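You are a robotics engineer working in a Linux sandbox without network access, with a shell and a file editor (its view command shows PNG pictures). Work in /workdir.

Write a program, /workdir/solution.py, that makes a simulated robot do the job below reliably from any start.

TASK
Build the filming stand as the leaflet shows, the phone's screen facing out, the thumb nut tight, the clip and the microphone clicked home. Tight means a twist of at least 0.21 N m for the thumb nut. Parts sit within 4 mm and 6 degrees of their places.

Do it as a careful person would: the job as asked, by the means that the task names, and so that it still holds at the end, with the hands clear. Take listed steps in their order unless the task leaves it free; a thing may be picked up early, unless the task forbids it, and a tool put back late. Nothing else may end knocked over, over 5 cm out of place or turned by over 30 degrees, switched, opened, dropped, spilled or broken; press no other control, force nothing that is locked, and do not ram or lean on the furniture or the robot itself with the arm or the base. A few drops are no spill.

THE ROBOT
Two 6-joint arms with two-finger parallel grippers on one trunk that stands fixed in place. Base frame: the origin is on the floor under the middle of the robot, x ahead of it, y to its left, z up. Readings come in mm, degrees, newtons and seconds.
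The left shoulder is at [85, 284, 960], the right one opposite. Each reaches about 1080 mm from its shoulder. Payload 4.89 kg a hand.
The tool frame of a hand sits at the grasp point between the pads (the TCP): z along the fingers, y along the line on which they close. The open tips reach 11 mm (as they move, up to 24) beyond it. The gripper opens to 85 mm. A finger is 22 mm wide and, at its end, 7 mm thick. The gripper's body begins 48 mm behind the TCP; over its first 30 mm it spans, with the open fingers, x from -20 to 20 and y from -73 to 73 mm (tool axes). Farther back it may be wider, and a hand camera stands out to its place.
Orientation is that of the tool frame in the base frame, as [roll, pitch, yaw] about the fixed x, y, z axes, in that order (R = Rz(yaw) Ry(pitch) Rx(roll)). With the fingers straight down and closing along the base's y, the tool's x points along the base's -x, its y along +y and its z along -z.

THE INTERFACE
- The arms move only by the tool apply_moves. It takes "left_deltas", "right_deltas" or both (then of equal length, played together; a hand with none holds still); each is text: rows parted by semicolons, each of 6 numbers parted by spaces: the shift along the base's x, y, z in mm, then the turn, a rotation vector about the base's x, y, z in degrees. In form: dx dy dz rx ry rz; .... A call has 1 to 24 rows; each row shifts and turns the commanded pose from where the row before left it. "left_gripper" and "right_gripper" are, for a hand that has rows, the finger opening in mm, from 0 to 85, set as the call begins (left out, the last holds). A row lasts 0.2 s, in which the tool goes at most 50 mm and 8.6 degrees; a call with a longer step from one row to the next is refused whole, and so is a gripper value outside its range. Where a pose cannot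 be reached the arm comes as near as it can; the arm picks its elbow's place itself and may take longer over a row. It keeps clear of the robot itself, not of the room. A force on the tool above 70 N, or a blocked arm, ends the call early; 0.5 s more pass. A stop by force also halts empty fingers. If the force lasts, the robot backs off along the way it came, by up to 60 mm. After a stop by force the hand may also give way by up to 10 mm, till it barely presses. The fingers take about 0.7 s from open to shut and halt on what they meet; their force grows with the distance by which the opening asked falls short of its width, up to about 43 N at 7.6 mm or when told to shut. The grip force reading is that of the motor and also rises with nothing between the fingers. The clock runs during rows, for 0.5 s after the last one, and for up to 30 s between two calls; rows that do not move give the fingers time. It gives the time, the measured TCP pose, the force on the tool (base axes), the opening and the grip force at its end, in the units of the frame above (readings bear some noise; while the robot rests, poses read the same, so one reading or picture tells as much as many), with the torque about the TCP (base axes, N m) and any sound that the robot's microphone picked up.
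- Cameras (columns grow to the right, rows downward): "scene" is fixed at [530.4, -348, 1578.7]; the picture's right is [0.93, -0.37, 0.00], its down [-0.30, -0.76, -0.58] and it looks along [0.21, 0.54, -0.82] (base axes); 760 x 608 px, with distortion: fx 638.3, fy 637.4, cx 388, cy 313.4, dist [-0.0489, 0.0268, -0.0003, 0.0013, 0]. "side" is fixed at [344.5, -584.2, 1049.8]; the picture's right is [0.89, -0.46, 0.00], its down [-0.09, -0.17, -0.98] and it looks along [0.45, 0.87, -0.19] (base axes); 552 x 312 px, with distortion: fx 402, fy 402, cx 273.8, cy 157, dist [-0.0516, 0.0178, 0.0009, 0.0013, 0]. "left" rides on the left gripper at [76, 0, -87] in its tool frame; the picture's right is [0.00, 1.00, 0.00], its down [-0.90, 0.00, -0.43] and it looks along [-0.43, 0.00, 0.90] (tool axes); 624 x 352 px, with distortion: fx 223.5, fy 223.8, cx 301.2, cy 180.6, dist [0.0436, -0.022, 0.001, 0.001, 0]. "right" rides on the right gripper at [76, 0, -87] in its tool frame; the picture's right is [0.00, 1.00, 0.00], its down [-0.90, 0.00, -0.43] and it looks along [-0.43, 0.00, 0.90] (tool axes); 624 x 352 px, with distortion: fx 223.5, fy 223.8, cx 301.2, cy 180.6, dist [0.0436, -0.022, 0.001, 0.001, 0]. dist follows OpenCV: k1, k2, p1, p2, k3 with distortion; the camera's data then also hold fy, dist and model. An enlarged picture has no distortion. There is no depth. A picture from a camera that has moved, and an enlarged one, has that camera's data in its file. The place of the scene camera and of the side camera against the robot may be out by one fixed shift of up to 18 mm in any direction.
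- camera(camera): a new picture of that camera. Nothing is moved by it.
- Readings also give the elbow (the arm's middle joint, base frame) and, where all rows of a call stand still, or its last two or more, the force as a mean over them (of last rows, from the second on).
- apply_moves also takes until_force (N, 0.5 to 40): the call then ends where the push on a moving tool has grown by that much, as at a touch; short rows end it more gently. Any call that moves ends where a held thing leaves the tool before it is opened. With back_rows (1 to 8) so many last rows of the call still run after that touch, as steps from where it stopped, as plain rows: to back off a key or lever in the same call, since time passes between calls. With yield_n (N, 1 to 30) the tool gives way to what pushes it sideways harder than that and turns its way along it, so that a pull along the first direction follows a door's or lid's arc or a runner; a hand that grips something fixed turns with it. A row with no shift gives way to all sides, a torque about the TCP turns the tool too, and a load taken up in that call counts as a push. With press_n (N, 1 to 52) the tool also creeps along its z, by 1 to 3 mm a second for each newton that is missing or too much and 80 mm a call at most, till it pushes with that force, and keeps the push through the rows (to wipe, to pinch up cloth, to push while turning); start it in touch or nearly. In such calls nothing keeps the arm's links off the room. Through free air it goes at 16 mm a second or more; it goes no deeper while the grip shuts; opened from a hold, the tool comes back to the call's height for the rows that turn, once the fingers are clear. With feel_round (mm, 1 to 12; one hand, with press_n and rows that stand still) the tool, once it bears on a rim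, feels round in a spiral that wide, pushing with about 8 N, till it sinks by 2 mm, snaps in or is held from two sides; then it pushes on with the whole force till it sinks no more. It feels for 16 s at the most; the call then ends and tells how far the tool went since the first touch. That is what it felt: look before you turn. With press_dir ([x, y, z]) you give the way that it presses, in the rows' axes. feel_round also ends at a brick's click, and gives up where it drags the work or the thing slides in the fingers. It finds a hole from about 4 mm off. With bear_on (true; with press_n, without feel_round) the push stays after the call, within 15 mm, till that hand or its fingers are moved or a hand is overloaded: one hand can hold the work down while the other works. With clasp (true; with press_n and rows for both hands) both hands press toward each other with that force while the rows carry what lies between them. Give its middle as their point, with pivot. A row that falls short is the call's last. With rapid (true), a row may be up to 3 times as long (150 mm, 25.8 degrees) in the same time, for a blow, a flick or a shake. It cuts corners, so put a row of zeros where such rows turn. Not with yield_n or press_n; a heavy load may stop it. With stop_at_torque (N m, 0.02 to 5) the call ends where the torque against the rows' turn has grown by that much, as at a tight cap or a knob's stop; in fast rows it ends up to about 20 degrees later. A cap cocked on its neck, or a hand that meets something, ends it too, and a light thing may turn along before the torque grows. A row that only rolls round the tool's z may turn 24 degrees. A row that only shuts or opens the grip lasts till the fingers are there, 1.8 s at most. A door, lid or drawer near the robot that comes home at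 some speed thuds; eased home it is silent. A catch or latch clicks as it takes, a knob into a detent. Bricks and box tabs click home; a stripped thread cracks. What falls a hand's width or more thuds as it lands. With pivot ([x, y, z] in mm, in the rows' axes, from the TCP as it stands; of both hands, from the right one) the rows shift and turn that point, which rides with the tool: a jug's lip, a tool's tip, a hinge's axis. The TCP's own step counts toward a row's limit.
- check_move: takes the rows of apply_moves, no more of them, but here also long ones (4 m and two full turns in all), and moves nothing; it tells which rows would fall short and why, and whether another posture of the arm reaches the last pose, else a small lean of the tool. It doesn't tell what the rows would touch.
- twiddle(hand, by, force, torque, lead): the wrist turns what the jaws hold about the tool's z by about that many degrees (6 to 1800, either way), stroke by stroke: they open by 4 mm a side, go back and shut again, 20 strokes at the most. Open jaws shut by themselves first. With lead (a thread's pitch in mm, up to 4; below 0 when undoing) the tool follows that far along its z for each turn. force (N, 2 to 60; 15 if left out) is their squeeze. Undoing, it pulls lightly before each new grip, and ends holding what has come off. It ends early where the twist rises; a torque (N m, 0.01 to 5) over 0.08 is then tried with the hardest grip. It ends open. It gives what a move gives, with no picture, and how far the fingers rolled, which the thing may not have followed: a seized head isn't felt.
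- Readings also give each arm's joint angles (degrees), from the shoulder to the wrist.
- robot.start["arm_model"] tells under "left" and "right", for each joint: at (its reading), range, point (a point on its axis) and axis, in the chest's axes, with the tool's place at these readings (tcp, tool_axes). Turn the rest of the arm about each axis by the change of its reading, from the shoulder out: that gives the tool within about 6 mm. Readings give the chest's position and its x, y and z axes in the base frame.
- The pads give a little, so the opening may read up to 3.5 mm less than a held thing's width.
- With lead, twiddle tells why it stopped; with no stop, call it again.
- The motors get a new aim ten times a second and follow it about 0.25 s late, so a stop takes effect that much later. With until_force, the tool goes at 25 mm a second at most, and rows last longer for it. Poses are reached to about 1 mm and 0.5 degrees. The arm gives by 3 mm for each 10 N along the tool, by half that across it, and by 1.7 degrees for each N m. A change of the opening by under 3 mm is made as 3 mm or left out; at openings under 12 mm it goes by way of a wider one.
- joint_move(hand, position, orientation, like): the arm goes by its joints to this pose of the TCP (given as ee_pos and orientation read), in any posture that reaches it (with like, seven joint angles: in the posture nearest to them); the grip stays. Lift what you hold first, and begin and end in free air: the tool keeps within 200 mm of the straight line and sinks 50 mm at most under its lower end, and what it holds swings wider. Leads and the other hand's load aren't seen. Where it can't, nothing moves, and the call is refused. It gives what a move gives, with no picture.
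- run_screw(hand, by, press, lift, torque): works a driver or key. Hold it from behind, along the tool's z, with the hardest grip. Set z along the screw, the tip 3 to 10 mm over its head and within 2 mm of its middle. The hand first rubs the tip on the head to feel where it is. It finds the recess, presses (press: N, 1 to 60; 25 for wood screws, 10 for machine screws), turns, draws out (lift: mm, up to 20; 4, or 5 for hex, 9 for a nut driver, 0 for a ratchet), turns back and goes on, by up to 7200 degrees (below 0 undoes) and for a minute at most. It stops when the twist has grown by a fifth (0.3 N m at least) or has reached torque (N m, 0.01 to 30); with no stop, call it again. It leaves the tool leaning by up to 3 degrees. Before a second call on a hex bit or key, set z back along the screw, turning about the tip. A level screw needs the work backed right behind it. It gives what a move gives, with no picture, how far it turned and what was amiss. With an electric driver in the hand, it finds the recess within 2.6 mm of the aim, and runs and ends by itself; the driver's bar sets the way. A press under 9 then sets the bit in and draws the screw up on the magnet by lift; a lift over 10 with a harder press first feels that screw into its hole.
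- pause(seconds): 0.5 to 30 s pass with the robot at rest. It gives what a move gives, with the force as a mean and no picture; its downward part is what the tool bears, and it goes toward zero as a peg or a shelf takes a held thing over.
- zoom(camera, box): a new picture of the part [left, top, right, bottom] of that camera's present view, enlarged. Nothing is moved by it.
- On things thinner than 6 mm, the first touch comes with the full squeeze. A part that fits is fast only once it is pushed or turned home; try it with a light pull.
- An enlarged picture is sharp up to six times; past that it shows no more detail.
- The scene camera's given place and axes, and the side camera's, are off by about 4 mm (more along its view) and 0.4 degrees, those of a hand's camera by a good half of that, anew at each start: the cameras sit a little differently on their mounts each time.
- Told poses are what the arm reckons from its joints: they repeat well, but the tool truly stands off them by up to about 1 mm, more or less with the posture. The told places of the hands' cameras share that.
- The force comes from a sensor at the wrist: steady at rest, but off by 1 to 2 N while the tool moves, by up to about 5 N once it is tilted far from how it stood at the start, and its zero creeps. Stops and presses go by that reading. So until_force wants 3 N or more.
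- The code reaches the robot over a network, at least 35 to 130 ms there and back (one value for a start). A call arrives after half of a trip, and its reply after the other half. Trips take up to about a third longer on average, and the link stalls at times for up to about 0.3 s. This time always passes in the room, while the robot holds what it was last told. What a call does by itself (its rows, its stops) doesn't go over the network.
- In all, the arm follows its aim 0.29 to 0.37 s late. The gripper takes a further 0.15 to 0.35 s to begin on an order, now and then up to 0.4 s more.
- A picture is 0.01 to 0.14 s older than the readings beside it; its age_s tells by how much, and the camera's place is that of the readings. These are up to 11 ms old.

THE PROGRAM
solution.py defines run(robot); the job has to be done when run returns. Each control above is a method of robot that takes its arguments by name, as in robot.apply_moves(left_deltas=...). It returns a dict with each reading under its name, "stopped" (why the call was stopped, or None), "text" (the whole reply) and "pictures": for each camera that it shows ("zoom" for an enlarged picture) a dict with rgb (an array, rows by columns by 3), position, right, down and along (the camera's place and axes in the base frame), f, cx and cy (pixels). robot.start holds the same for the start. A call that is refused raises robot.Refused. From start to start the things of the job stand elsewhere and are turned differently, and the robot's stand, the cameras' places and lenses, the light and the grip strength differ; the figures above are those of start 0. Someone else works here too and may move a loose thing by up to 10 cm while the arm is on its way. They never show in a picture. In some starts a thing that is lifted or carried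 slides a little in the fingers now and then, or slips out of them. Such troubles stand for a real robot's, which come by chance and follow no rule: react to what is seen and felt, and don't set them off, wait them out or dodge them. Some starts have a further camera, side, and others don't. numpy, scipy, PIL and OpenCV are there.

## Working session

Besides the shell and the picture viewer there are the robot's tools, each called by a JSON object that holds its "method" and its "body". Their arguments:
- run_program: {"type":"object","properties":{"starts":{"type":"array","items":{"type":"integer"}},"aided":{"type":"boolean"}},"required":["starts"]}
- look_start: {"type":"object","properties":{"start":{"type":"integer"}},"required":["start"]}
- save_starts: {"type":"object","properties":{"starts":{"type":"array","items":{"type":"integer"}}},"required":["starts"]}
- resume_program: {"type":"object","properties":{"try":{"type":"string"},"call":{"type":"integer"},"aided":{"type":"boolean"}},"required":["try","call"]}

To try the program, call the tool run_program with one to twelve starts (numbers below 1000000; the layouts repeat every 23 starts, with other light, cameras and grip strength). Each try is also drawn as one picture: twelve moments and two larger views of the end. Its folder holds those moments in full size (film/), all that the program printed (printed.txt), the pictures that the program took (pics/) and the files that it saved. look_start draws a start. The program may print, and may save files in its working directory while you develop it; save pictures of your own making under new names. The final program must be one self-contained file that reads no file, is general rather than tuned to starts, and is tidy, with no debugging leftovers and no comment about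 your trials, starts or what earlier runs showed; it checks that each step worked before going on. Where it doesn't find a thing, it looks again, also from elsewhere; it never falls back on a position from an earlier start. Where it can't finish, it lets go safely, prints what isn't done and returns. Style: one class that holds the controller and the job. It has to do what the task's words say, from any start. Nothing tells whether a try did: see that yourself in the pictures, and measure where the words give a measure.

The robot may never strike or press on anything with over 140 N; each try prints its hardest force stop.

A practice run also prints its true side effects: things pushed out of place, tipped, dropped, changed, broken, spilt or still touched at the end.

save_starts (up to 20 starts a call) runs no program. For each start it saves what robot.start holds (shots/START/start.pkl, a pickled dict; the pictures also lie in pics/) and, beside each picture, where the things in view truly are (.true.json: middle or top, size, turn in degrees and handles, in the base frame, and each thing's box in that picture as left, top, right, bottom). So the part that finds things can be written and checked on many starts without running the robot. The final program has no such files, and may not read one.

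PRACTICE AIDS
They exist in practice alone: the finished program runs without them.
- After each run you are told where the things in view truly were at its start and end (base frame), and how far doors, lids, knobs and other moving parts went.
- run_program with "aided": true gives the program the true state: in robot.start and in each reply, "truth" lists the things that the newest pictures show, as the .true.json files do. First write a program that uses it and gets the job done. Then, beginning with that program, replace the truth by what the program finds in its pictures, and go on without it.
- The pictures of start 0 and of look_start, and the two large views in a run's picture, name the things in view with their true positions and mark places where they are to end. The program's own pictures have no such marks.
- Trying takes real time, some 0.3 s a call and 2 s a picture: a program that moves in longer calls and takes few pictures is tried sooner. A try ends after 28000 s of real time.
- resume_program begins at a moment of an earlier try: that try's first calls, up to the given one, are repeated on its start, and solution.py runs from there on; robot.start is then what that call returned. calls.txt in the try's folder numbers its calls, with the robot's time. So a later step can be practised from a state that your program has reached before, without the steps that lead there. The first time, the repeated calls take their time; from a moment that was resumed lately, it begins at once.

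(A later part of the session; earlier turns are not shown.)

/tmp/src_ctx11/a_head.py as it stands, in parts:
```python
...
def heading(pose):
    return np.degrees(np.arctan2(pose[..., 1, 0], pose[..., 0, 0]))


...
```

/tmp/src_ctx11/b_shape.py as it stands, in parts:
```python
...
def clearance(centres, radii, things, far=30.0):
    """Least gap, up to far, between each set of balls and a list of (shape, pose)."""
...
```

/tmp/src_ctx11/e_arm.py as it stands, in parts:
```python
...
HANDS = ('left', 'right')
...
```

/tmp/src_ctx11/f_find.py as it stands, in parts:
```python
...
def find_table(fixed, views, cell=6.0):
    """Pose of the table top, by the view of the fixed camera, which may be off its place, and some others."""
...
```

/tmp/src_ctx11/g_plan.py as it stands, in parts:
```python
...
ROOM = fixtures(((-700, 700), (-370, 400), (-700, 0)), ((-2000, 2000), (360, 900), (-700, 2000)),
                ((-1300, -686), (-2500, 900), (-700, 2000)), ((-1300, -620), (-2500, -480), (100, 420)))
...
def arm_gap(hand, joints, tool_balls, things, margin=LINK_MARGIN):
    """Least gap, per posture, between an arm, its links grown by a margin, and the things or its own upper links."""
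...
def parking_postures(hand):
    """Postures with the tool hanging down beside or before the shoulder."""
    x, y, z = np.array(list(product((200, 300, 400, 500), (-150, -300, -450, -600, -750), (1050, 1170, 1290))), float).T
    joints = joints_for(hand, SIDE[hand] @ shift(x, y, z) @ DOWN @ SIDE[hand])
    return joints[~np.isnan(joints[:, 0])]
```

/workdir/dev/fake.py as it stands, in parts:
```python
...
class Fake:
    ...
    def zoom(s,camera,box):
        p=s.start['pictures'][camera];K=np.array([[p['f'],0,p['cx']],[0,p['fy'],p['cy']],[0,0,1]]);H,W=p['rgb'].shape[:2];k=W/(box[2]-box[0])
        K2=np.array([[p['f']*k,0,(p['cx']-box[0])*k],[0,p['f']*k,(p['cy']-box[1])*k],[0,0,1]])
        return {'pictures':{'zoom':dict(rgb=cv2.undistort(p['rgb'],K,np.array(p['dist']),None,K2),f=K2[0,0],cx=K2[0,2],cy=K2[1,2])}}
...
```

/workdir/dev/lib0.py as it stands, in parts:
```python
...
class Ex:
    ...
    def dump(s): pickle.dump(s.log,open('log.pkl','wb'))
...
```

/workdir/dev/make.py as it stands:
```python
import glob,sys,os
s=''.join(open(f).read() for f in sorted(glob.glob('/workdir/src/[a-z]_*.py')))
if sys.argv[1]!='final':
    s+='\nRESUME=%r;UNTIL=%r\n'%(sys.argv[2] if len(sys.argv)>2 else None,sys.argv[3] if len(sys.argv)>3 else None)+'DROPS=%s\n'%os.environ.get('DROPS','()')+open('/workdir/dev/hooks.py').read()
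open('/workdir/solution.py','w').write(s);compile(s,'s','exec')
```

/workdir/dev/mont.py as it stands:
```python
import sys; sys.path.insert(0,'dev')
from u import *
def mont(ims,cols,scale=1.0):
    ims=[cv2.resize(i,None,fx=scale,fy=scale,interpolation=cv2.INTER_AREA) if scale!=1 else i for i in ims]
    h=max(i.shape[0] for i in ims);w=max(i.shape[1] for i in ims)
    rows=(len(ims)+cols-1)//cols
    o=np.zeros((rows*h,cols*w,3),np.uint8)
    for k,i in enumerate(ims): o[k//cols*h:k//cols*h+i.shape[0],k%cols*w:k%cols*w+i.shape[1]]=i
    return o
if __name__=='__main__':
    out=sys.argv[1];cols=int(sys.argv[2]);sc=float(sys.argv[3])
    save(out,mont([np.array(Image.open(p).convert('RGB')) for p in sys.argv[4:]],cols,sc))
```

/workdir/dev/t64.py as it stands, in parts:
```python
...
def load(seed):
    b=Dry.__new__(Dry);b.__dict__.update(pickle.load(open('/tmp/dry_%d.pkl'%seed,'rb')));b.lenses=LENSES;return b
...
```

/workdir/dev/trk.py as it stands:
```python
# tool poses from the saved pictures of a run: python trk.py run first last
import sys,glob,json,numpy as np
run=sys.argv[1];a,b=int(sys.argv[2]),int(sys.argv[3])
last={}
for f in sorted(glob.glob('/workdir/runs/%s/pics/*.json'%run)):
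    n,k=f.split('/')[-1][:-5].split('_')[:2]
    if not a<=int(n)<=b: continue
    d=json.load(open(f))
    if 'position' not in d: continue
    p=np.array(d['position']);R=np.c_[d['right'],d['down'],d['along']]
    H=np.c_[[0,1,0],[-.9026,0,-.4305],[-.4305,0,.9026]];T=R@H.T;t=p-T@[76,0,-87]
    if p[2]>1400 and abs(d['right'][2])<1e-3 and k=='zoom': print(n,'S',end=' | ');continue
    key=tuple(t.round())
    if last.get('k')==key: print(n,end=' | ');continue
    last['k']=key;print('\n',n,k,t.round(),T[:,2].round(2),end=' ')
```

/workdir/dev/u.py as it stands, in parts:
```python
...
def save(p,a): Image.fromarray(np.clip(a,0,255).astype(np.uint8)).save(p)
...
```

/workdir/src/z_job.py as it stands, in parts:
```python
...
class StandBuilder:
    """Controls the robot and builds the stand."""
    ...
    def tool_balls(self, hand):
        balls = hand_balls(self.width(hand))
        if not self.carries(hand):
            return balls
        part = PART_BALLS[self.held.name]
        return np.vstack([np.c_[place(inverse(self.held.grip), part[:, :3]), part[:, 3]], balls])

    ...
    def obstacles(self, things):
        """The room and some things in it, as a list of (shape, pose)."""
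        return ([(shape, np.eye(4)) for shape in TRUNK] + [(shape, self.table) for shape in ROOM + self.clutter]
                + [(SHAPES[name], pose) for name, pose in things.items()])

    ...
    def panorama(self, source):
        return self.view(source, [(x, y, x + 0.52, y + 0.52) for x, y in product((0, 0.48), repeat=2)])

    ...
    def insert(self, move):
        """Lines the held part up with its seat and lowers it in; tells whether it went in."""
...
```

View /tmp/o.png

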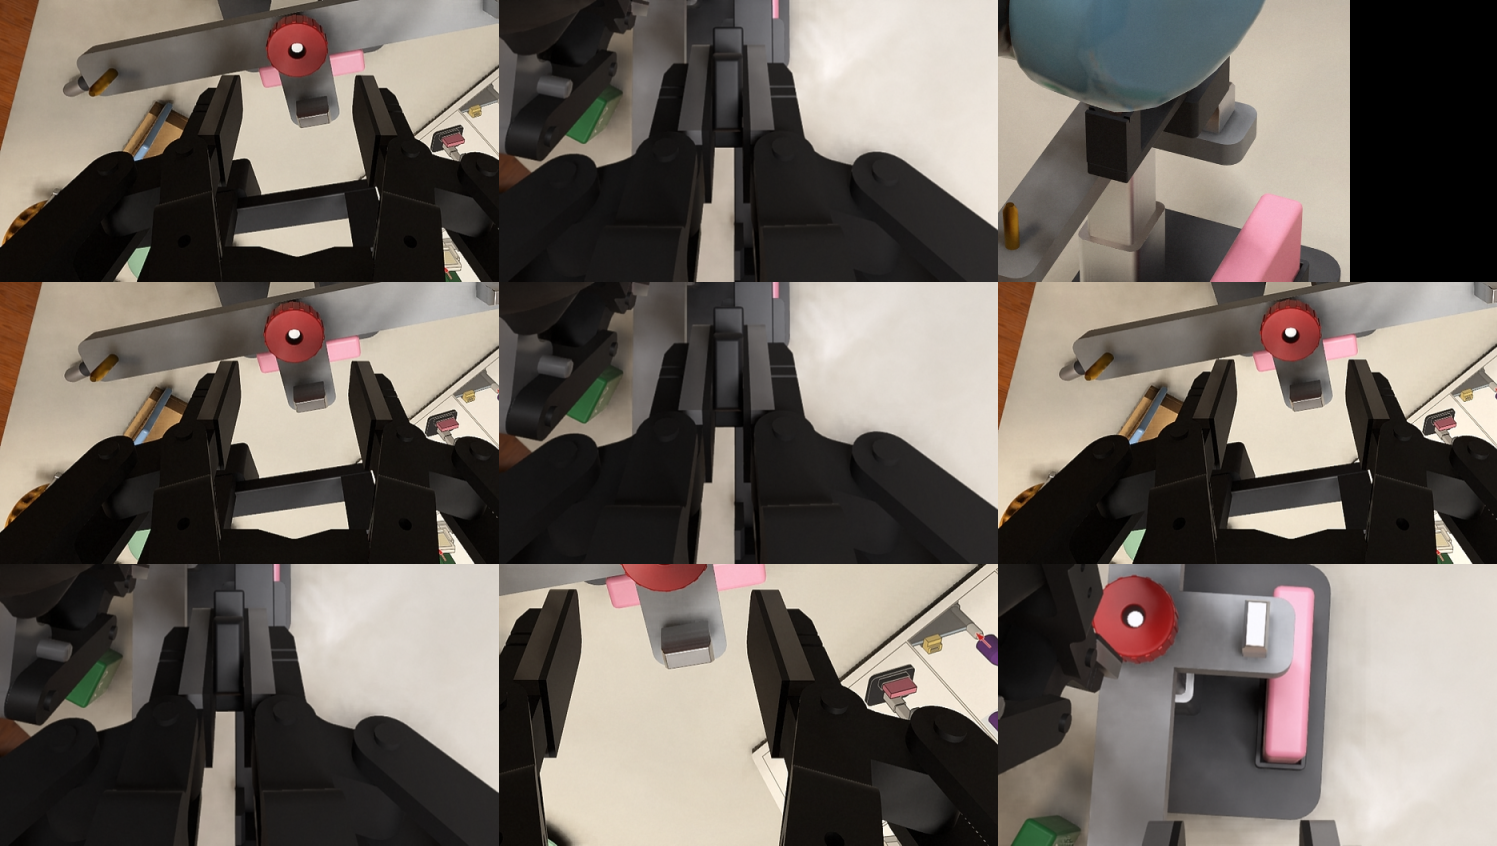

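```bash
cd /workdir && grep -E "FAIL (park|travel|reach|go_and)" runs/03[012]*/log.txt | awk '{$2="";$3="";print}' | cut -c1-110; for r in 023_start16 024_start39 031_start62; do tail -4 runs/$r/log.txt | cut -c1-120; done
```

```text
runs/030_start34/log.txt:   84 FAIL travel left -> False
runs/030_start34/log.txt:   89 FAIL travel left -> False
runs/030_start34/log.txt:   89 FAIL reach left -> False
runs/030_start42/log.txt:   93 FAIL travel left -> False
runs/030_start42/log.txt:   97 FAIL travel left -> False
runs/030_start42/log.txt:   97 FAIL reach left -> False
runs/030_start43/log.txt:   839 FAIL travel left -> False
runs/030_start43/log.txt:   844 FAIL travel left -> False
runs/030_start43/log.txt:   844 FAIL reach left -> False
runs/030_start45/log.txt:   1133 FAIL travel left -> False
runs/030_start45/log.txt:   1137 FAIL travel left -> False
runs/030_start45/log.txt:   1137 FAIL reach left -> False
runs/030_start48/log.txt:   127 FAIL go_and_watch left -> False
runs/030_start48/log.txt:   570 FAIL go_and_watch left -> False
runs/030_start52/log.txt:   263 FAIL travel left -> False
runs/030_start52/log.txt:   267 FAIL travel left -> False
runs/030_start52/log.txt:   267 FAIL reach left -> False
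runs/031_start53/log.txt:   578 FAIL go_and_watch left -> False
runs/031_start53/log.txt:   776 FAIL go_and_watch left -> False
runs/031_start62/log.txt:   911 FAIL travel left -> False
runs/031_start64/log.txt:   87 FAIL travel left -> False
runs/031_start64/log.txt:   91 FAIL travel left -> False
runs/031_start64/log.txt:   91 FAIL reach left -> False
runs/031_start67/log.txt:   340 FAIL travel left -> False
runs/032_start69/log.txt:   849 FAIL travel left -> False
runs/032_start69/log.txt:   854 FAIL travel left -> False
runs/032_start69/log.txt:   854 FAIL reach left -> False
runs/032_start71/log.txt:   558 FAIL go_and_watch left -> False
runs/032_start73/log.txt:   358 FAIL travel left -> False
runs/032_start73/log.txt:   362 FAIL travel left -> False
runs/032_start73/log.txt:   362 FAIL reach left -> False
runs/032_start73/log.txt:   480 FAIL travel left -> False
runs/032_start73/log.txt:   481 FAIL travel left -> False
runs/032_start73/log.txt:   481 FAIL reach left -> False
runs/032_start83/log.txt:   265 FAIL travel left -> False
runs/032_start83/log.txt:   265 FAIL reach left -> False
runs/032_start83/log.txt:   1102 FAIL travel right -> False
runs/032_start83/log.txt:   1106 FAIL travel right -> False
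runs/032_start83/log.txt:   1106 FAIL reach right -> False
 761 1550 1355      fit69 battery lrs sup 0.89/253 [ 0.6  0.1 -0.1  0.  -0.3 -0. ]  
 765 1555 1359      >> apply_moves follow stopped in row 8 (left hand): touch; the commanded pose now lies on the row's 
 767 1557 1365   FAIL give_up -> False 
 767 1557 1365  FAIL carry -> False 
 608 1647 1123   ease [-2.1 -1.5  8.9] h 0.1
 615 1661 1128   fit59 foam lrs sup 0.81/263 [ 0.4 -0.   0.5  0.  -0.4  1.1]  
 615 1661 1128   fit59 mic lrs sup 0.70/179 [ 0.1  0.5  0.1  0.  -0.  -0.4]  
 615 1661 1128    offset foam -> [ 0.  -0.4  0.4 -0.  -0.3  1.4] 
 608 1972 1200    ease [-1.2 -1.2  5.8] 
 614 1980 1203   fit62 foam lrs sup 0.77/277 [-0.2 -0.3  0.4  0.5 -1.5  1.2]  
 614 1980 1203   fit62 mic lrs sup 0.70/161 [-0.   0.   0.  -0.  -0.1  0.6]  
 614 1980 1203    offset foam -> [-0.2 -0.3  0.4  0.6 -1.4  0.6] 
```

```bash
cd /workdir/dev && cat > t68.py <<'EOF'
from vis import *
import json
from PIL import Image
def pic(run,n,k='zoom'):
    d=json.load(open(f'/workdir/runs/{run}/pics/{n:03d}_{k}.json'));d['rgb']=np.array(Image.open(f'/workdir/runs/{run}/pics/{n:03d}_{k}.png').convert('RGB'));return d
if __name__=='__main__':
  run='033_start236893'
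  files=sorted(glob.glob(f'/workdir/runs/{run}/pics/*zoom.json'));nums=[int(f.split('/')[-1][:3]) for f in files]
  start=pickle.load(open('/workdir/shots/236893/start.pkl','rb'))
  it=iter(nums)
  robot=SimpleNamespace(start=start,zoom=lambda **k:{'pictures':{'zoom':pic(run,next(it))}})
  b=StandBuilder(robot)
  views=[b.panorama(s) for s in ('scene',*HANDS)]
  b.table=find_table(views[0],views[1:]);print(b.table[:3,3],heading(b.table))
  P=parking_postures('left');print(arm_gap('left',P,b.tool_balls('left'),b.obstacles({})).round())
EOF
echo ok
```

```text
ok
```

{"method": "save_starts", "body": {"starts": [236893]}}

```text
shots/236893: start.pkl, pics/000_scene.true.json, pics/000_right.true.json, pics/000_left.true.json, pics/000_side.true.json
```

```bash
cd /workdir/dev && OMP_NUM_THREADS=1 python t68.py; cat > t69.py <<'EOF'
from vis import *
for f in sorted(glob.glob('/workdir/runs/03[012]*/state_bank_*.pkl')):
    d=pickle.load(open(f,'rb'));s=int(f.split('start')[1].split('/')[0]);T=d['table']
    print(s%23,T[:2,3].round(),'%.0f'%heading(T),'shoulder gap',int(clearance(np.array([[60,420,960.]]),78.,[(r,T) for r in ROOM],300.)),end=' | ')
EOF
OMP_NUM_THREADS=1 python t69.py | tr '|' '\n' | sort -n | paste - - -
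```

```text
[ 960. -102.  740.] -90.0
[ -47.  -43.  -21. -121.  -94.  -94. -244. -245. -244.   14.   13.   20.   20.   20.   20.  -49.  -36.   -8. -121.  -94.  -94. -244. -244. -244.   20.   20.   20.   20.
   20.   20.  -15.  -15.  -15. -104. -104. -104. -244. -245. -244.   20.   20.   20.   20.   20.   20.  -33.  -33.  -33. -134. -134. -134. -245. -245. -245.]
 	 0 [960. -42.] -90 shoulder gap 80 	 0 [960. -42.] -90 shoulder gap 80 
 1 [960. -42.] -90 shoulder gap 80 	 1 [960. -48.] -90 shoulder gap 74 	 2 [ 573. -776.] -135 shoulder gap 58 
 2 [ 577. -772.] -135 shoulder gap 64 	 3 [1002.  -90.] -90 shoulder gap 32 	 3 [1008.  -90.] -90 shoulder gap 32 
 4 [954. -42.] -90 shoulder gap 80 	 4 [954. -42.] -90 shoulder gap 80 	 5 [954. -36.] -90 shoulder gap 86 
 5 [954. -42.] -90 shoulder gap 80 	 6 [954. -42.] -90 shoulder gap 80 	 6 [960. -42.] -90 shoulder gap 80 
 7 [ 573. -776.] -135 shoulder gap 58 	 8 [1008.  -30.] -90 shoulder gap 92 	 10 [ 572. -774.] -136 shoulder gap 81 
 11 [1002.  -42.] -90 shoulder gap 80 	11 [1002.  -48.] -90 shoulder gap 74 	 12 [954. -48.] -90 shoulder gap 74 
 12 [961. -37.] -89 shoulder gap 69 	 13 [954. -48.] -90 shoulder gap 74 	 14 [1008.  -90.] -90 shoulder gap 32 
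 14 [1008.  -96.] -90 shoulder gap 26 	 15 [1008.  -42.] -90 shoulder gap 80 	 16 [954. -90.] -90 shoulder gap 32 
 17 [960. -48.] -90 shoulder gap 74 	 18 [954. -42.] -90 shoulder gap 80 	 18 [954. -42.] -90 shoulder gap 80 
 19 [954. -42.] -90 shoulder gap 80 	 19 [960. -60.] -90 shoulder gap 62 	 20 [959. -47.] -91 shoulder gap 91 
 20 [960. -48.] -90 shoulder gap 74 	 21 [960. -54.] -90 shoulder gap 68 	 22 [954. -42.] -90 shoulder gap 80 
 22 [960. -42.] -90 shoulder gap 80 		
```

```bash
cd /workdir && python dev/trk.py 033_start702316 330 402 | cut -c1-100; cat > dev/pm.py <<'EOF'
import sys; sys.path.insert(0,'/workdir/dev')
from mont import *
P='/workdir/runs/%s/pics/%%03d_zoom.png'%sys.argv[1]
ims=[]
for i in map(int,sys.argv[3:]):
    m=np.array(Image.open(P%i).convert('RGB'));m=cv2.resize(m,(624,352)) if m.shape[0]<400 else cv2.resize(m,(440,352))
    m=(255*(m/255.)**.7).astype(np.uint8);cv2.putText(m,str(i),(5,25),0,.9,(255,0,255),2);ims.append(m)
save('/tmp/o.png',mont(ims,int(sys.argv[2]),0.66))
EOF
python dev/pm.py 033_start702316 4 411 425 428 429 446 447 448 468 472 473 484 485 489 502 507 524
```

```text
 337 zoom [ 837.   83. 1062.] [ 0. -0. -1.] 
 338 zoom [694.  59. 987.] [0.98 0.21 0.04] 339 S | 
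 342 zoom [ 813.   89. 1032.] [ 0.03 -0.   -1.  ] 
 343 zoom [694.  59. 987.] [0.98 0.21 0.04] 344 S | 
 371 zoom [ 814.   89. 1053.] [-0.01  0.   -1.  ] 
 372 zoom [694.  59. 987.] [0.98 0.21 0.04] 373 S | 
 377 zoom [919. 405. 859.] [ 0.22 -0.13 -0.97] 378 S | 
 379 zoom [919. 405. 860.] [ 0.22 -0.13 -0.97] 380 S | 
 394 zoom [859. 405. 909.] [ 0.3   0.   -0.95] 395 | 
 396 zoom [859. 405. 908.] [ 0.3   0.   -0.96] 397 | 
 399 zoom [922. 343. 909.] [ 0.    0.3  -0.95] 400 | 401 | 402 | 
```

View /tmp/o.png

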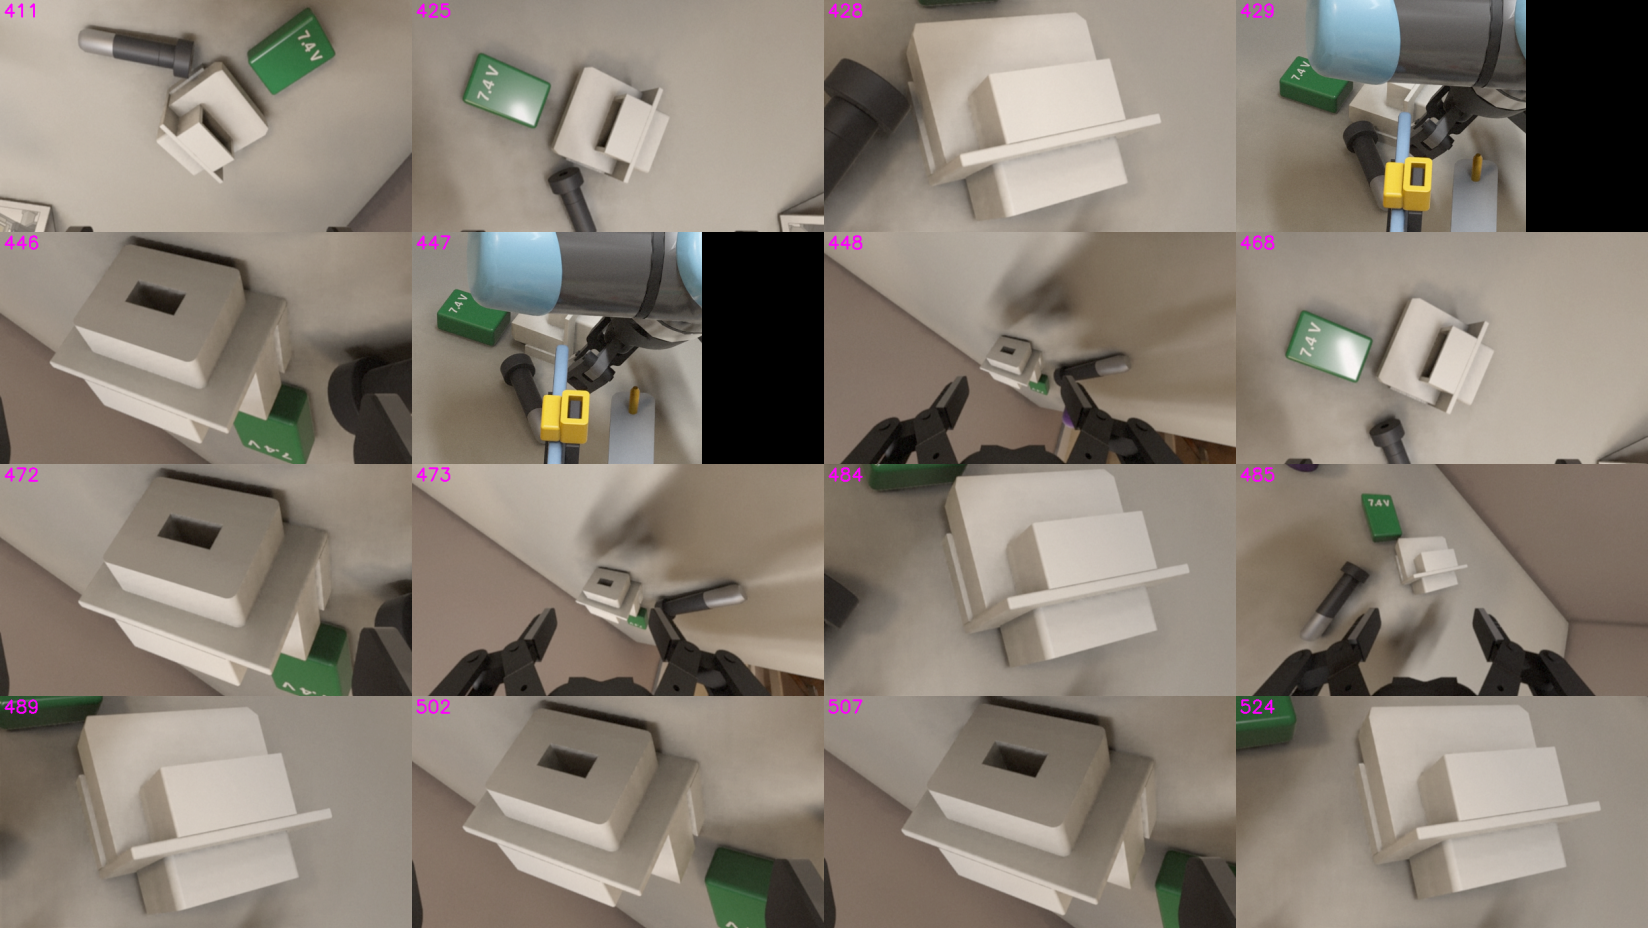

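```bash
cd /workdir && python dev/make.py final && python - <<'EOF'
s=open('solution.py').read()
s+='''

def run(robot):
    import pickle
    print(robot.start['text'][:700])
    r = robot.pause(seconds=0.5)
    pickle.dump({k: v for k, v in r.items() if k != 'pictures'}, open('reading.pkl', 'wb'))
    print(r['text'][:260])
    robot.zoom(camera='left', box=[150, 90, 470, 270])
    robot.zoom(camera='left', box=[0, 0, 624, 352])
    robot.zoom(camera='side', box=[150, 60, 400, 220])
'''
open('solution.py','w').write(s)
EOF
sed -n 340,402p runs/033_start702316/calls.txt | awk '{printf "%s:%s:%s ", $1,$2,substr($4,1,1)} END{print ""}' | fold -w 200
```

```text
340:717.6:a 341:717.7:z 342:717.8:z 343:718.2:z 344:718.3:z 345:720.2:a 346:723.0:a 347:724.1:a 348:725.3:a 349:726.4:a 350:728.7:a 351:730.5:a 352:735.1:a 353:736.7:p 354:739.2:a 355:740.5:a 356:742.
8:a 357:742.9:z 358:743.0:z 359:743.1:z 360:743.1:z 361:747.1:a 362:747.2:z 363:747.3:z 364:747.4:z 365:747.5:z 366:747.7:z 367:747.8:z 368:747.9:z 369:748.0:z 370:778.1:z 371:778.2:z 372:781.8:a 373:
781.9:z 374:792.7:a 375:792.8:z 376:792.9:z 377:792.9:z 378:793.0:z 379:793.2:z 380:793.3:z 381:793.4:z 382:793.5:z 383:823.6:z 384:823.7:z 385:829.1:a 386:829.2:z 387:846.0:a 388:849.6:a 389:849.7:z 
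390:849.8:z 391:850.2:z 392:850.3:z 393:851.5:a 394:854.2:a 395:855.3:a 396:856.5:a 397:857.6:a 398:858.7:a 399:860.0:a 400:862.3:a 401:864.7:a 402:866.2:a 
```

{"method": "resume_program", "body": {"try": "033_start702316", "call": 400}}

```text
start 702316: the program ran to its end; ended at 864 s after 4 calls; force stops 0; side effects: fs light is still touched; picture: runs/036_start702316/film.png
truly, at the start (base frame, mm): filming stand base middle [865.0, 64.0, 775.0], turned -93.0 degrees; power bank middle [1012.0, 110.0, 770.0], turned 81.0 degrees; stand pole middle [797.0, 470.0, 812.0], turned 84.0 degrees; cross bar middle [859.0, 241.0, 757.0], turned 174.0 degrees; phone cradle middle [962.0, -119.0, 794.0], turned -99.0 degrees; phone middle [788.0, -172.0, 781.0], turned -75.0 degrees; video light middle [939.0, 392.0, 777.0], turned -121.0 degrees; light battery middle [859.0, 433.0, 768.0], turned 37.0 degrees; warm filter middle [825.0, -162.0, 777.0], turned -75.0 degrees; foam windscreen middle [717.0, 455.0, 763.0], turned -58.0 degrees; thumb nut middle [1017.0, 27.0, 748.0], turned -176.0 degrees; phone clip middle [757.0, 392.0, 748.0], turned -115.0 degrees; microphone middle [851.0, 348.0, 752.0], turned -84.0 degrees; door lever middle [339.0, 672.0, 1021.0], turned to -0.0 degrees (shut 0.0, open 40.0); slotted wooden rest middle [807.0, -167.0, 751.0], turned -75.0 degrees; cheese waffle middle [764.0, -311.0, 789.0]
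truly, at the end (base frame, mm): filming stand base middle [824.0, 86.0, 775.0], turned -105.0 degrees; power bank middle [790.0, 96.0, 786.0], turned -106.0 degrees; stand pole middle [853.0, 78.0, 828.0], turned -105.0 degrees; cross bar middle [829.0, 85.0, 893.0], turned -106.0 degrees; phone cradle middle [806.0, 92.0, 942.0], turned -106.0 degrees; phone middle [805.0, 91.0, 947.0], turned -106.0 degrees; video light middle [901.0, 434.0, 768.0], turned -128.0 degrees; light battery middle [824.0, 462.0, 750.0], turned 53.0 degrees; warm filter middle [825.0, -162.0, 777.0], turned -75.0 degrees; foam windscreen middle [717.0, 455.0, 763.0], turned -58.0 degrees; thumb nut middle [852.0, 78.0, 897.0], turned -34.0 degrees; phone clip middle [809.0, 91.0, 991.0], turned -106.0 degrees; microphone middle [851.0, 348.0, 752.0], turned -84.0 degrees; cheese waffle middle [764.0, -377.0, 789.0]; cheese waffle middle [764.0, -311.0, 789.0]; sausage patty middle [780.0, -507.0, 759.0], turned -90.0 degrees
truly, parts that move: door lever turns from 0 (shut) to 40 (open) degrees: -0 at the start, -0 to -0 on the way, -0 at the end
time: 862.3
left_ee_pos: [920.9, 389.4, 786.3]
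left_orientation: [149.9, -30.1, 142.9]
left_wrist_force: [-0.4, -1.2, 3.7]
left_mean force: [0.07, -0.65, 1.76]
left_ft_torque: [0.15, 0.28, 0.04]
left_width: 55.3
left_finger_force: 43.7
left_joint angles: [3.7, 72.7, 0.0, 33.3, 99.4, 131.1, -39.2]
left_elbow: [464.0, 387.1, 1087.0]
right_ee_pos: [500.3, -449.7, 1050.5]
right_orientation: [179.9, 0.2, 179.8]
right_wrist_force: [0.2, 0.1, -0.1]
right_mean force: [0.4, -0.03, -0.35]
right_ft_torque: [0.02, 0.03, -0.03]
right_width: 23.2
right_finger_force: 0.0
right_joint angles: [-21.6, -8.4, 0.0, 111.4, 103.1, 89.9, -21.4]
right_elbow: [5.1, -390.9, 1380.0]
left joints allow a turn about the t
time: 863.4
left_ee_pos: [920.9, 389.4, 786.3]
left_orientation: [149.9, -30.1, 142.9]
left_wrist_force: [0.0, -1.1, 3.7]
left_mean force: [-0.29, -0.94, 3.46]
left_ft_torque: [0.15, 0.32, 0.08]
left_width: 55.3
left_finger_force: 44.3
left_joint angles: [3.7,
```

```bash
cd /workdir && ls runs/036_start702316/pics | grep png; python dev/pm.py 036_start702316 3 $(ls runs/036_start702316/pics | grep zoom.png | cut -c1-3 | sed 's/^0*//'); cp /tmp/o.png /tmp/o1.png; python dev/pm.py 033_start702316 4 377 378 379 380 394 395 399 400; python - <<'EOF'
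from PIL import Image
a,b=Image.open('/tmp/o1.png'),Image.open('/tmp/o.png')
o=Image.new('RGB',(max(a.width,b.width),a.height+b.height));o.paste(a,(0,0));o.paste(b,(0,a.height));o.save('/tmp/o.png')
EOF
```

```text
442_zoom.png
443_zoom.png
444_zoom.png
```

View /tmp/o.png

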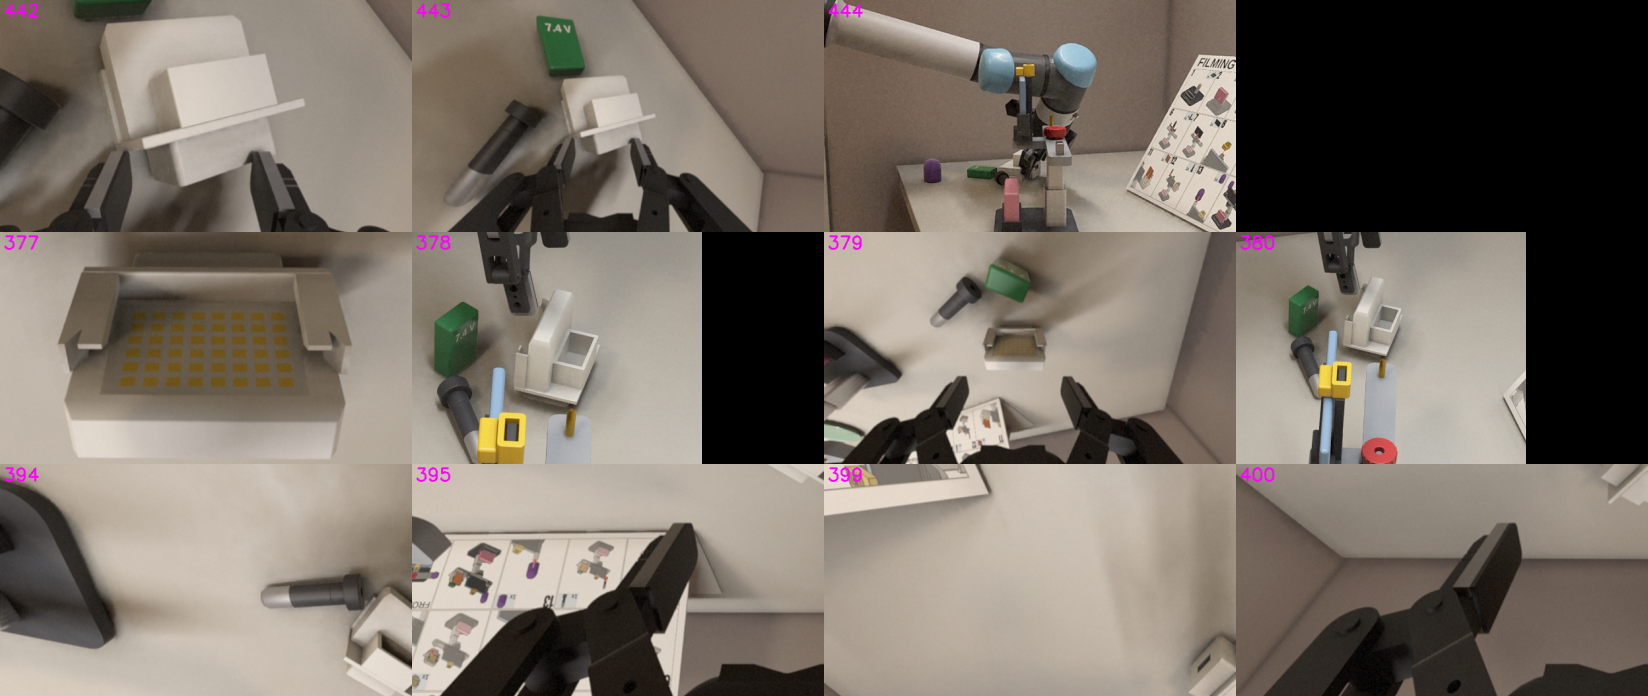

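```bash
cd /workdir && wc -l src/*.py && cat src/g_plan.py
```

```text
    94 src/a_head.py
   165 src/b_shape.py
    66 src/c_parts.py
   195 src/d_fit.py
    90 src/e_arm.py
   426 src/f_find.py
   221 src/g_plan.py
   274 src/h_grip.py
   981 src/z_job.py
  2512 total


# ---------------------------------------------------------------- keeping clear

def fixtures(*limits):
    return [obstacle(rounded_box(wall(*box))[None]) for box in limits]


TRUNK = fixtures(((-110, 210), (-550, 550), (0, 800)), ((-70, 130), (-80, 80), (800, 1900)))
# In the table's frame: its top, the walls behind and beside it, and room for door fittings.
ROOM = fixtures(((-700, 700), (-370, 400), (-700, 0)), ((-2000, 2000), (360, 900), (-700, 2000)),
                ((-1300, -686), (-2500, 900), (-700, 2000)), ((-1300, -620), (-2500, -480), (100, 420)))
UNSURVEYED = fixtures(((-700, 700), (-355, 400), (0, 150)), ((-700, 700), (-60, 400), (0, 280)))
LINK_MARGIN, LEAST_MARGIN, SHOULDER_MARGIN = 12.0, 4.0, 50.0
LIFT = 45.0
LINK_COUNT = sum(map(len, LINK_BALLS))
# About how far the tool goes for a degree of each joint.
LEVERS = np.array([14, 14, 9, 5, 4, 1.5])


def arm_gap(hand, joints, tool_balls, things, margin=LINK_MARGIN):
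    """Least gap, per posture, between an arm, its links grown by a margin, and the things or its own upper links."""
    centres, radii = arm_balls(hand, joints, tool_balls)
    upper, outer = len(LINK_BALLS[0]) + len(LINK_BALLS[1]) - 4, np.r_[LINK_COUNT - 2, LINK_COUNT - 1, -1]
    own = (np.linalg.norm(centres[..., outer, None, :] - centres[..., None, :upper, :], axis=-1)
           - radii[outer, None] - radii[:upper] - SHOULDER_MARGIN * (np.arange(upper) < 3)).min((-1, -2))
    return np.minimum.reduce([
        own, clearance(centres[..., :LINK_COUNT, :], radii[:LINK_COUNT] + margin, things),
        clearance(centres[..., LINK_COUNT:, :], radii[LINK_COUNT:], things)])


def crowding(hand, joints, things):
    """Cost of postures in which an arm's links come near the things."""
    return 2 * np.exp((LINK_MARGIN + 1 - clearance(*arm_balls(hand, joints, np.zeros((0, 4))), things)) / 4)


def arm_obstacle(hand, joints, margin=15.0):
    """An arm in one or more postures as a thing to keep clear of."""
    coarse = np.array([[0, -42, -25, 38], [0, 42, -25, 38], [0, -35, -70, 38], [0, 35, -70, 38], [75, 0, -96, 32]])
    centres, radii = arm_balls(hand, np.atleast_2d(joints), coarse)
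    radii = np.tile(radii + margin, len(centres))[:, None]
    return obstacle(np.c_[centres.reshape(-1, 3), np.tile(radii, 4)]), np.eye(4)


def strain(joints):
    """Cost of postures near the ends of the arm's range."""
    slack = np.minimum((joints - JOINT_RANGE[0]) / [20, 20, 25, 20, 30, 30],
                       (JOINT_RANGE[1] - joints) / [20, 20, 6, 20, 30, 30])
    return np.nan_to_num(((1 - slack).clip(0) ** 2 + 3 * (1 - 2.5 * slack).clip(0) ** 2).sum(-1), nan=np.inf)


def stretch(joints):
    """Cost of postures that leave too little reach to make up for a part that sits askew in the fingers."""
    spare = 212 * (np.cos(np.radians(JOINT_RANGE[0, 2])) - np.cos(np.radians(joints[..., 2])))
    return np.nan_to_num(10 * (1 - spare / 32).clip(0) ** 2)


def subdivide(hand, postures, step=12.0):
    """Postures along straight lines in joint space, the tool moving about a step (mm) between them."""
    path = [postures[0]]
    for start, end in zip(postures, postures[1:]):
        length = strides(tool_pose(hand, np.linspace(start, end, 6))[:, :3, 3]).sum()
        path += list(np.linspace(start, end, int((length + 3 * np.abs(end - start).max()) / step) + 2)[1:])


def raised(hand, joints, tool_balls, height, inward):
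    """The posture with the tool lifted till all of it is over a height, and drawn toward the arm."""
    tool = tool_pose(hand, joints)
    rise = max(0.0, height - (place(tool, tool_balls[:, :3])[:, 2] - tool_balls[:, 3]).min())
    way = unit(place(SIDE[hand], ARM_FOOT)[:2] - tool[:2, 3])
    pulls = np.arange(inward, inward + 300, 15.0)
    postures = joints_for(hand, shift(*(pulls * way[:, None]), rise) @ tool)
    postures = postures[~np.isnan(postures[:, 0])]
    return postures[0] if len(postures) else joints


def join_routes(leaving, coming, free):
    """Grows random branches on some routes from a start and some from a goal till two of them meet; or gives None."""
    chance, (start, *_), (goal, *_) = np.random.default_rng(0), leaving[0], coming[0]

    def nearest(routes, posture):
        return routes[np.linalg.norm((np.array([route[-1] for route in routes]) - posture) * LEVERS, axis=1).argmin()]

    for attempt in range(2000):
        routes = coming if attempt % 2 else leaving
        aim = start + chance.random(6) * (goal - start) + chance.normal(0, min(10 + attempt / 20, 40), 6)
        route, stride = nearest(routes, aim), chance.choice((15, 50, 200))
        way = aim.clip(JOINT_RANGE[0] + 1, JOINT_RANGE[1] - 1) - route[-1]
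        posture = route[-1] + way * min(1, stride / np.linalg.norm(way * LEVERS))
        if free([route[-1], posture]):
            routes.append([*route, posture])
            first, last = nearest(leaving, posture), nearest(coming, posture)
            if free([first[-1], last[-1]]):
                return first + last[::-1]
    return None


def cut_corners(route, free):
    """A route without the postures that it can do without."""
    if len(route) < 2:
        return route
    reached = next((i for i in range(len(route) - 1, 1, -1) if free([route[0], route[i]])), 1)
    return [route[0], *cut_corners(route[reached:], free)]


def plan_route(hand, start, goal, tool_balls, things, height, margin=15.0):
    """A few postures that lead from start to goal clear of the things, if possible over a height; or None."""
    ends = np.array([start, goal])
    end_gaps, end_places = arm_gap(hand, ends, tool_balls, things), tool_pose(hand, ends)[:, :3, 3]

    def free(postures):
        path = subdivide(hand, postures)
        from_ends = (np.linalg.norm(tool_pose(hand, path)[:, None, :3, 3] - end_places, axis=-1)
                     + 3 * np.abs(path[:, None] - ends).max(-1))
        needed = (end_gaps - 1 + from_ends / 24).min(1).clip(None, margin)
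        return (arm_gap(hand, path, tool_balls, things) >= needed).all()

    if strides(end_places)[0] < 120 and free([start, goal]):
        return [start, goal]
    lifts = list(product((0, 70, 140, 230), (0, 100, 220)))
    vias = [[raised(hand, end, tool_balls, height + more, inward) for more, inward in lifts] for end in ends]
    for first, last in zip(*vias):
        if free([start, first, last, goal]):
            return [start, first, last, goal]
    route = join_routes(*([[end]] + [[end, via] for via in some if free([end, via])] for end, some in zip(ends, vias)),
                        free)
    return route and cut_corners(route, free)


def to_edge(points, table):
    """How far points are inside the table's edges."""
    return (SHAPES['table'].half[:2] - np.abs(place(inverse(table), points)[..., :2])).min(-1)


def carrying_risk(points, table, things):
    """Per set of a part's points, how unsafe it is there: it may graze the table, fall off it, or fall among things."""
    height = (points[..., 2].min(1) - TABLE_HEIGHT).clip(0)
    below = points.mean(1) * [1, 1, 0] + [0, 0, TABLE_HEIGHT + 10]
    room, scatter = clearance(below[:, None], 0.0, things, 200.0).clip(0), 25 + 0.4 * height
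    return (0.5 + (LIFT - height).clip(0) / 10 + 10 * np.exp(-to_edge(below, table).clip(-30) / scatter)
            + height / 150 * (1 + 2 * np.exp(-room / scatter)))


def safer_route(hand, route, tool_balls, things, risk, margin=25.0):
    """A route bent, by trial and error, to where some risk (a function of the tool's poses) adds up to the least."""
    ends = np.array([route[0], route[-1]])
    end_gaps, end_places = arm_gap(hand, ends, tool_balls, things), tool_pose(hand, ends)[:, :3, 3]

    def rate(postures, limit=np.inf):
        path = subdivide(hand, postures)
        tools = tool_pose(hand, path)
        costs = risk(tools) + strain(path)
        cost = (strides(tools[:, :3, 3]) + 2 * strides(path)) @ (costs[1:] + costs[:-1]) / 2
        if cost > limit:
            return cost, np.inf
        from_ends = np.linalg.norm(tools[:, None, :3, 3] - end_places, axis=-1)
        needed = (end_gaps + 0.15 * from_ends).min(1).clip(None, margin)
        lack = (needed - 1 - arm_gap(hand, path, tool_balls, things)).clip(0)
        return cost + 20 * lack.sum(), lack.max()

    route = np.insert(route, range(1, len(route)), np.add(route[1:], route[:-1]) / 2, axis=0)
    chance = np.random.default_rng(0)
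    for size in np.geomspace(1, 0.15, 40 * len(route)):
        first = chance.integers(1, len(route) - 1)
        piece = route[first - 1:first + chance.integers(2, 4)]
        cost, lack = rate(piece)
        for _ in range(6):
            straight = np.linspace(piece[0], piece[-1], len(piece))[1:-1]
            tools = tool_pose(hand, piece[1:-1] + size * chance.normal(0, 0.4) * (piece[-1] - piece[0]))
            tools[:, :3, 3] = tool_pose(hand, piece[1:-1] + size * chance.random() * (straight - piece[1:-1]))[:, :3, 3]
            trial = np.vstack([piece[0], joints_for(hand, shift(*size * chance.normal(0, 50, 3)) @ tools), piece[-1]])
            if np.isfinite(trial).all():
                new_cost, new_lack = rate(trial, cost)
                if new_cost < cost and new_lack <= lack:
                    piece[:], cost, lack = trial, new_cost, new_lack
    return route


def thin_out(poses, pace):
    """Leaves so many of a dense list of poses that the tool goes by pace (mm) a row; starts and ends gently."""
    steps = np.array([pose_step(start, end) for start, end in zip(poses, poses[1:])])
    rows = np.maximum(np.linalg.norm(steps[:, :3], axis=1) / pace, np.linalg.norm(steps[:, 3:], axis=1) / 7.5)
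    done = np.cumsum(rows)
    rows *= 1 + np.exp(-done) + np.exp(done - done[-1])
    done = np.r_[0, np.cumsum(rows + 1e-6)]
    places = np.interp(np.linspace(0, done[-1], int(done[-1]) + 2)[1:], done, np.arange(len(done)))
    index = places.astype(int).clip(None, len(steps) - 1)
    return [apply_step(poses[i], steps[i] * (at - i)) for i, at in zip(index, places)]


def past_balls(points, eye, centres, radii):
    """Which points no ball hides from the eye."""
    outside = np.linalg.norm(centres - eye, axis=1) > radii
    centres, radii = centres[outside], radii[outside]
    rays, lengths = unit(points - eye), np.linalg.norm(points - eye, axis=1)
    along = (rays @ (centres - eye).T).clip(0, lengths[:, None])
    return (np.linalg.norm(eye + along[..., None] * rays[:, None] - centres, axis=-1) > radii).all(1)


def viewpoints(hand, target, distances, elevations):
    """Postures in which the hand's camera looks at a point, and the camera's poses."""
    far, high, around, roll = np.array(
        list(product(distances, elevations, range(0, 360, 15), (0, 45, -45, 90, -90, 180))), float).T
    cameras = (shift(*target) @ turn('z', around) @ turn('x', -90 - high) @ shift(z=-far)
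               @ turn('z', roll) @ turn('x', -8))
    joints = joints_for(hand, cameras @ inverse(HAND_CAMERA))
    valid = ~np.isnan(joints[:, 0])
    return joints[valid], cameras[valid]


def both_sides(eyes, target):
    """Some eyes and those opposite them, from where a target shows much the same outline."""
    return [target + (eye - target) * [side, side, 1] for eye in eyes for side in (1, -1)]


def parking_postures(hand):
    """Postures with the tool hanging down beside or before the shoulder."""
    x, y, z = np.array(list(product((200, 300, 400, 500), (-150, -300, -450, -600, -750), (1050, 1170, 1290))), float).T
    joints = joints_for(hand, SIDE[hand] @ shift(x, y, z) @ DOWN @ SIDE[hand])
    return joints[~np.isnan(joints[:, 0])]
```

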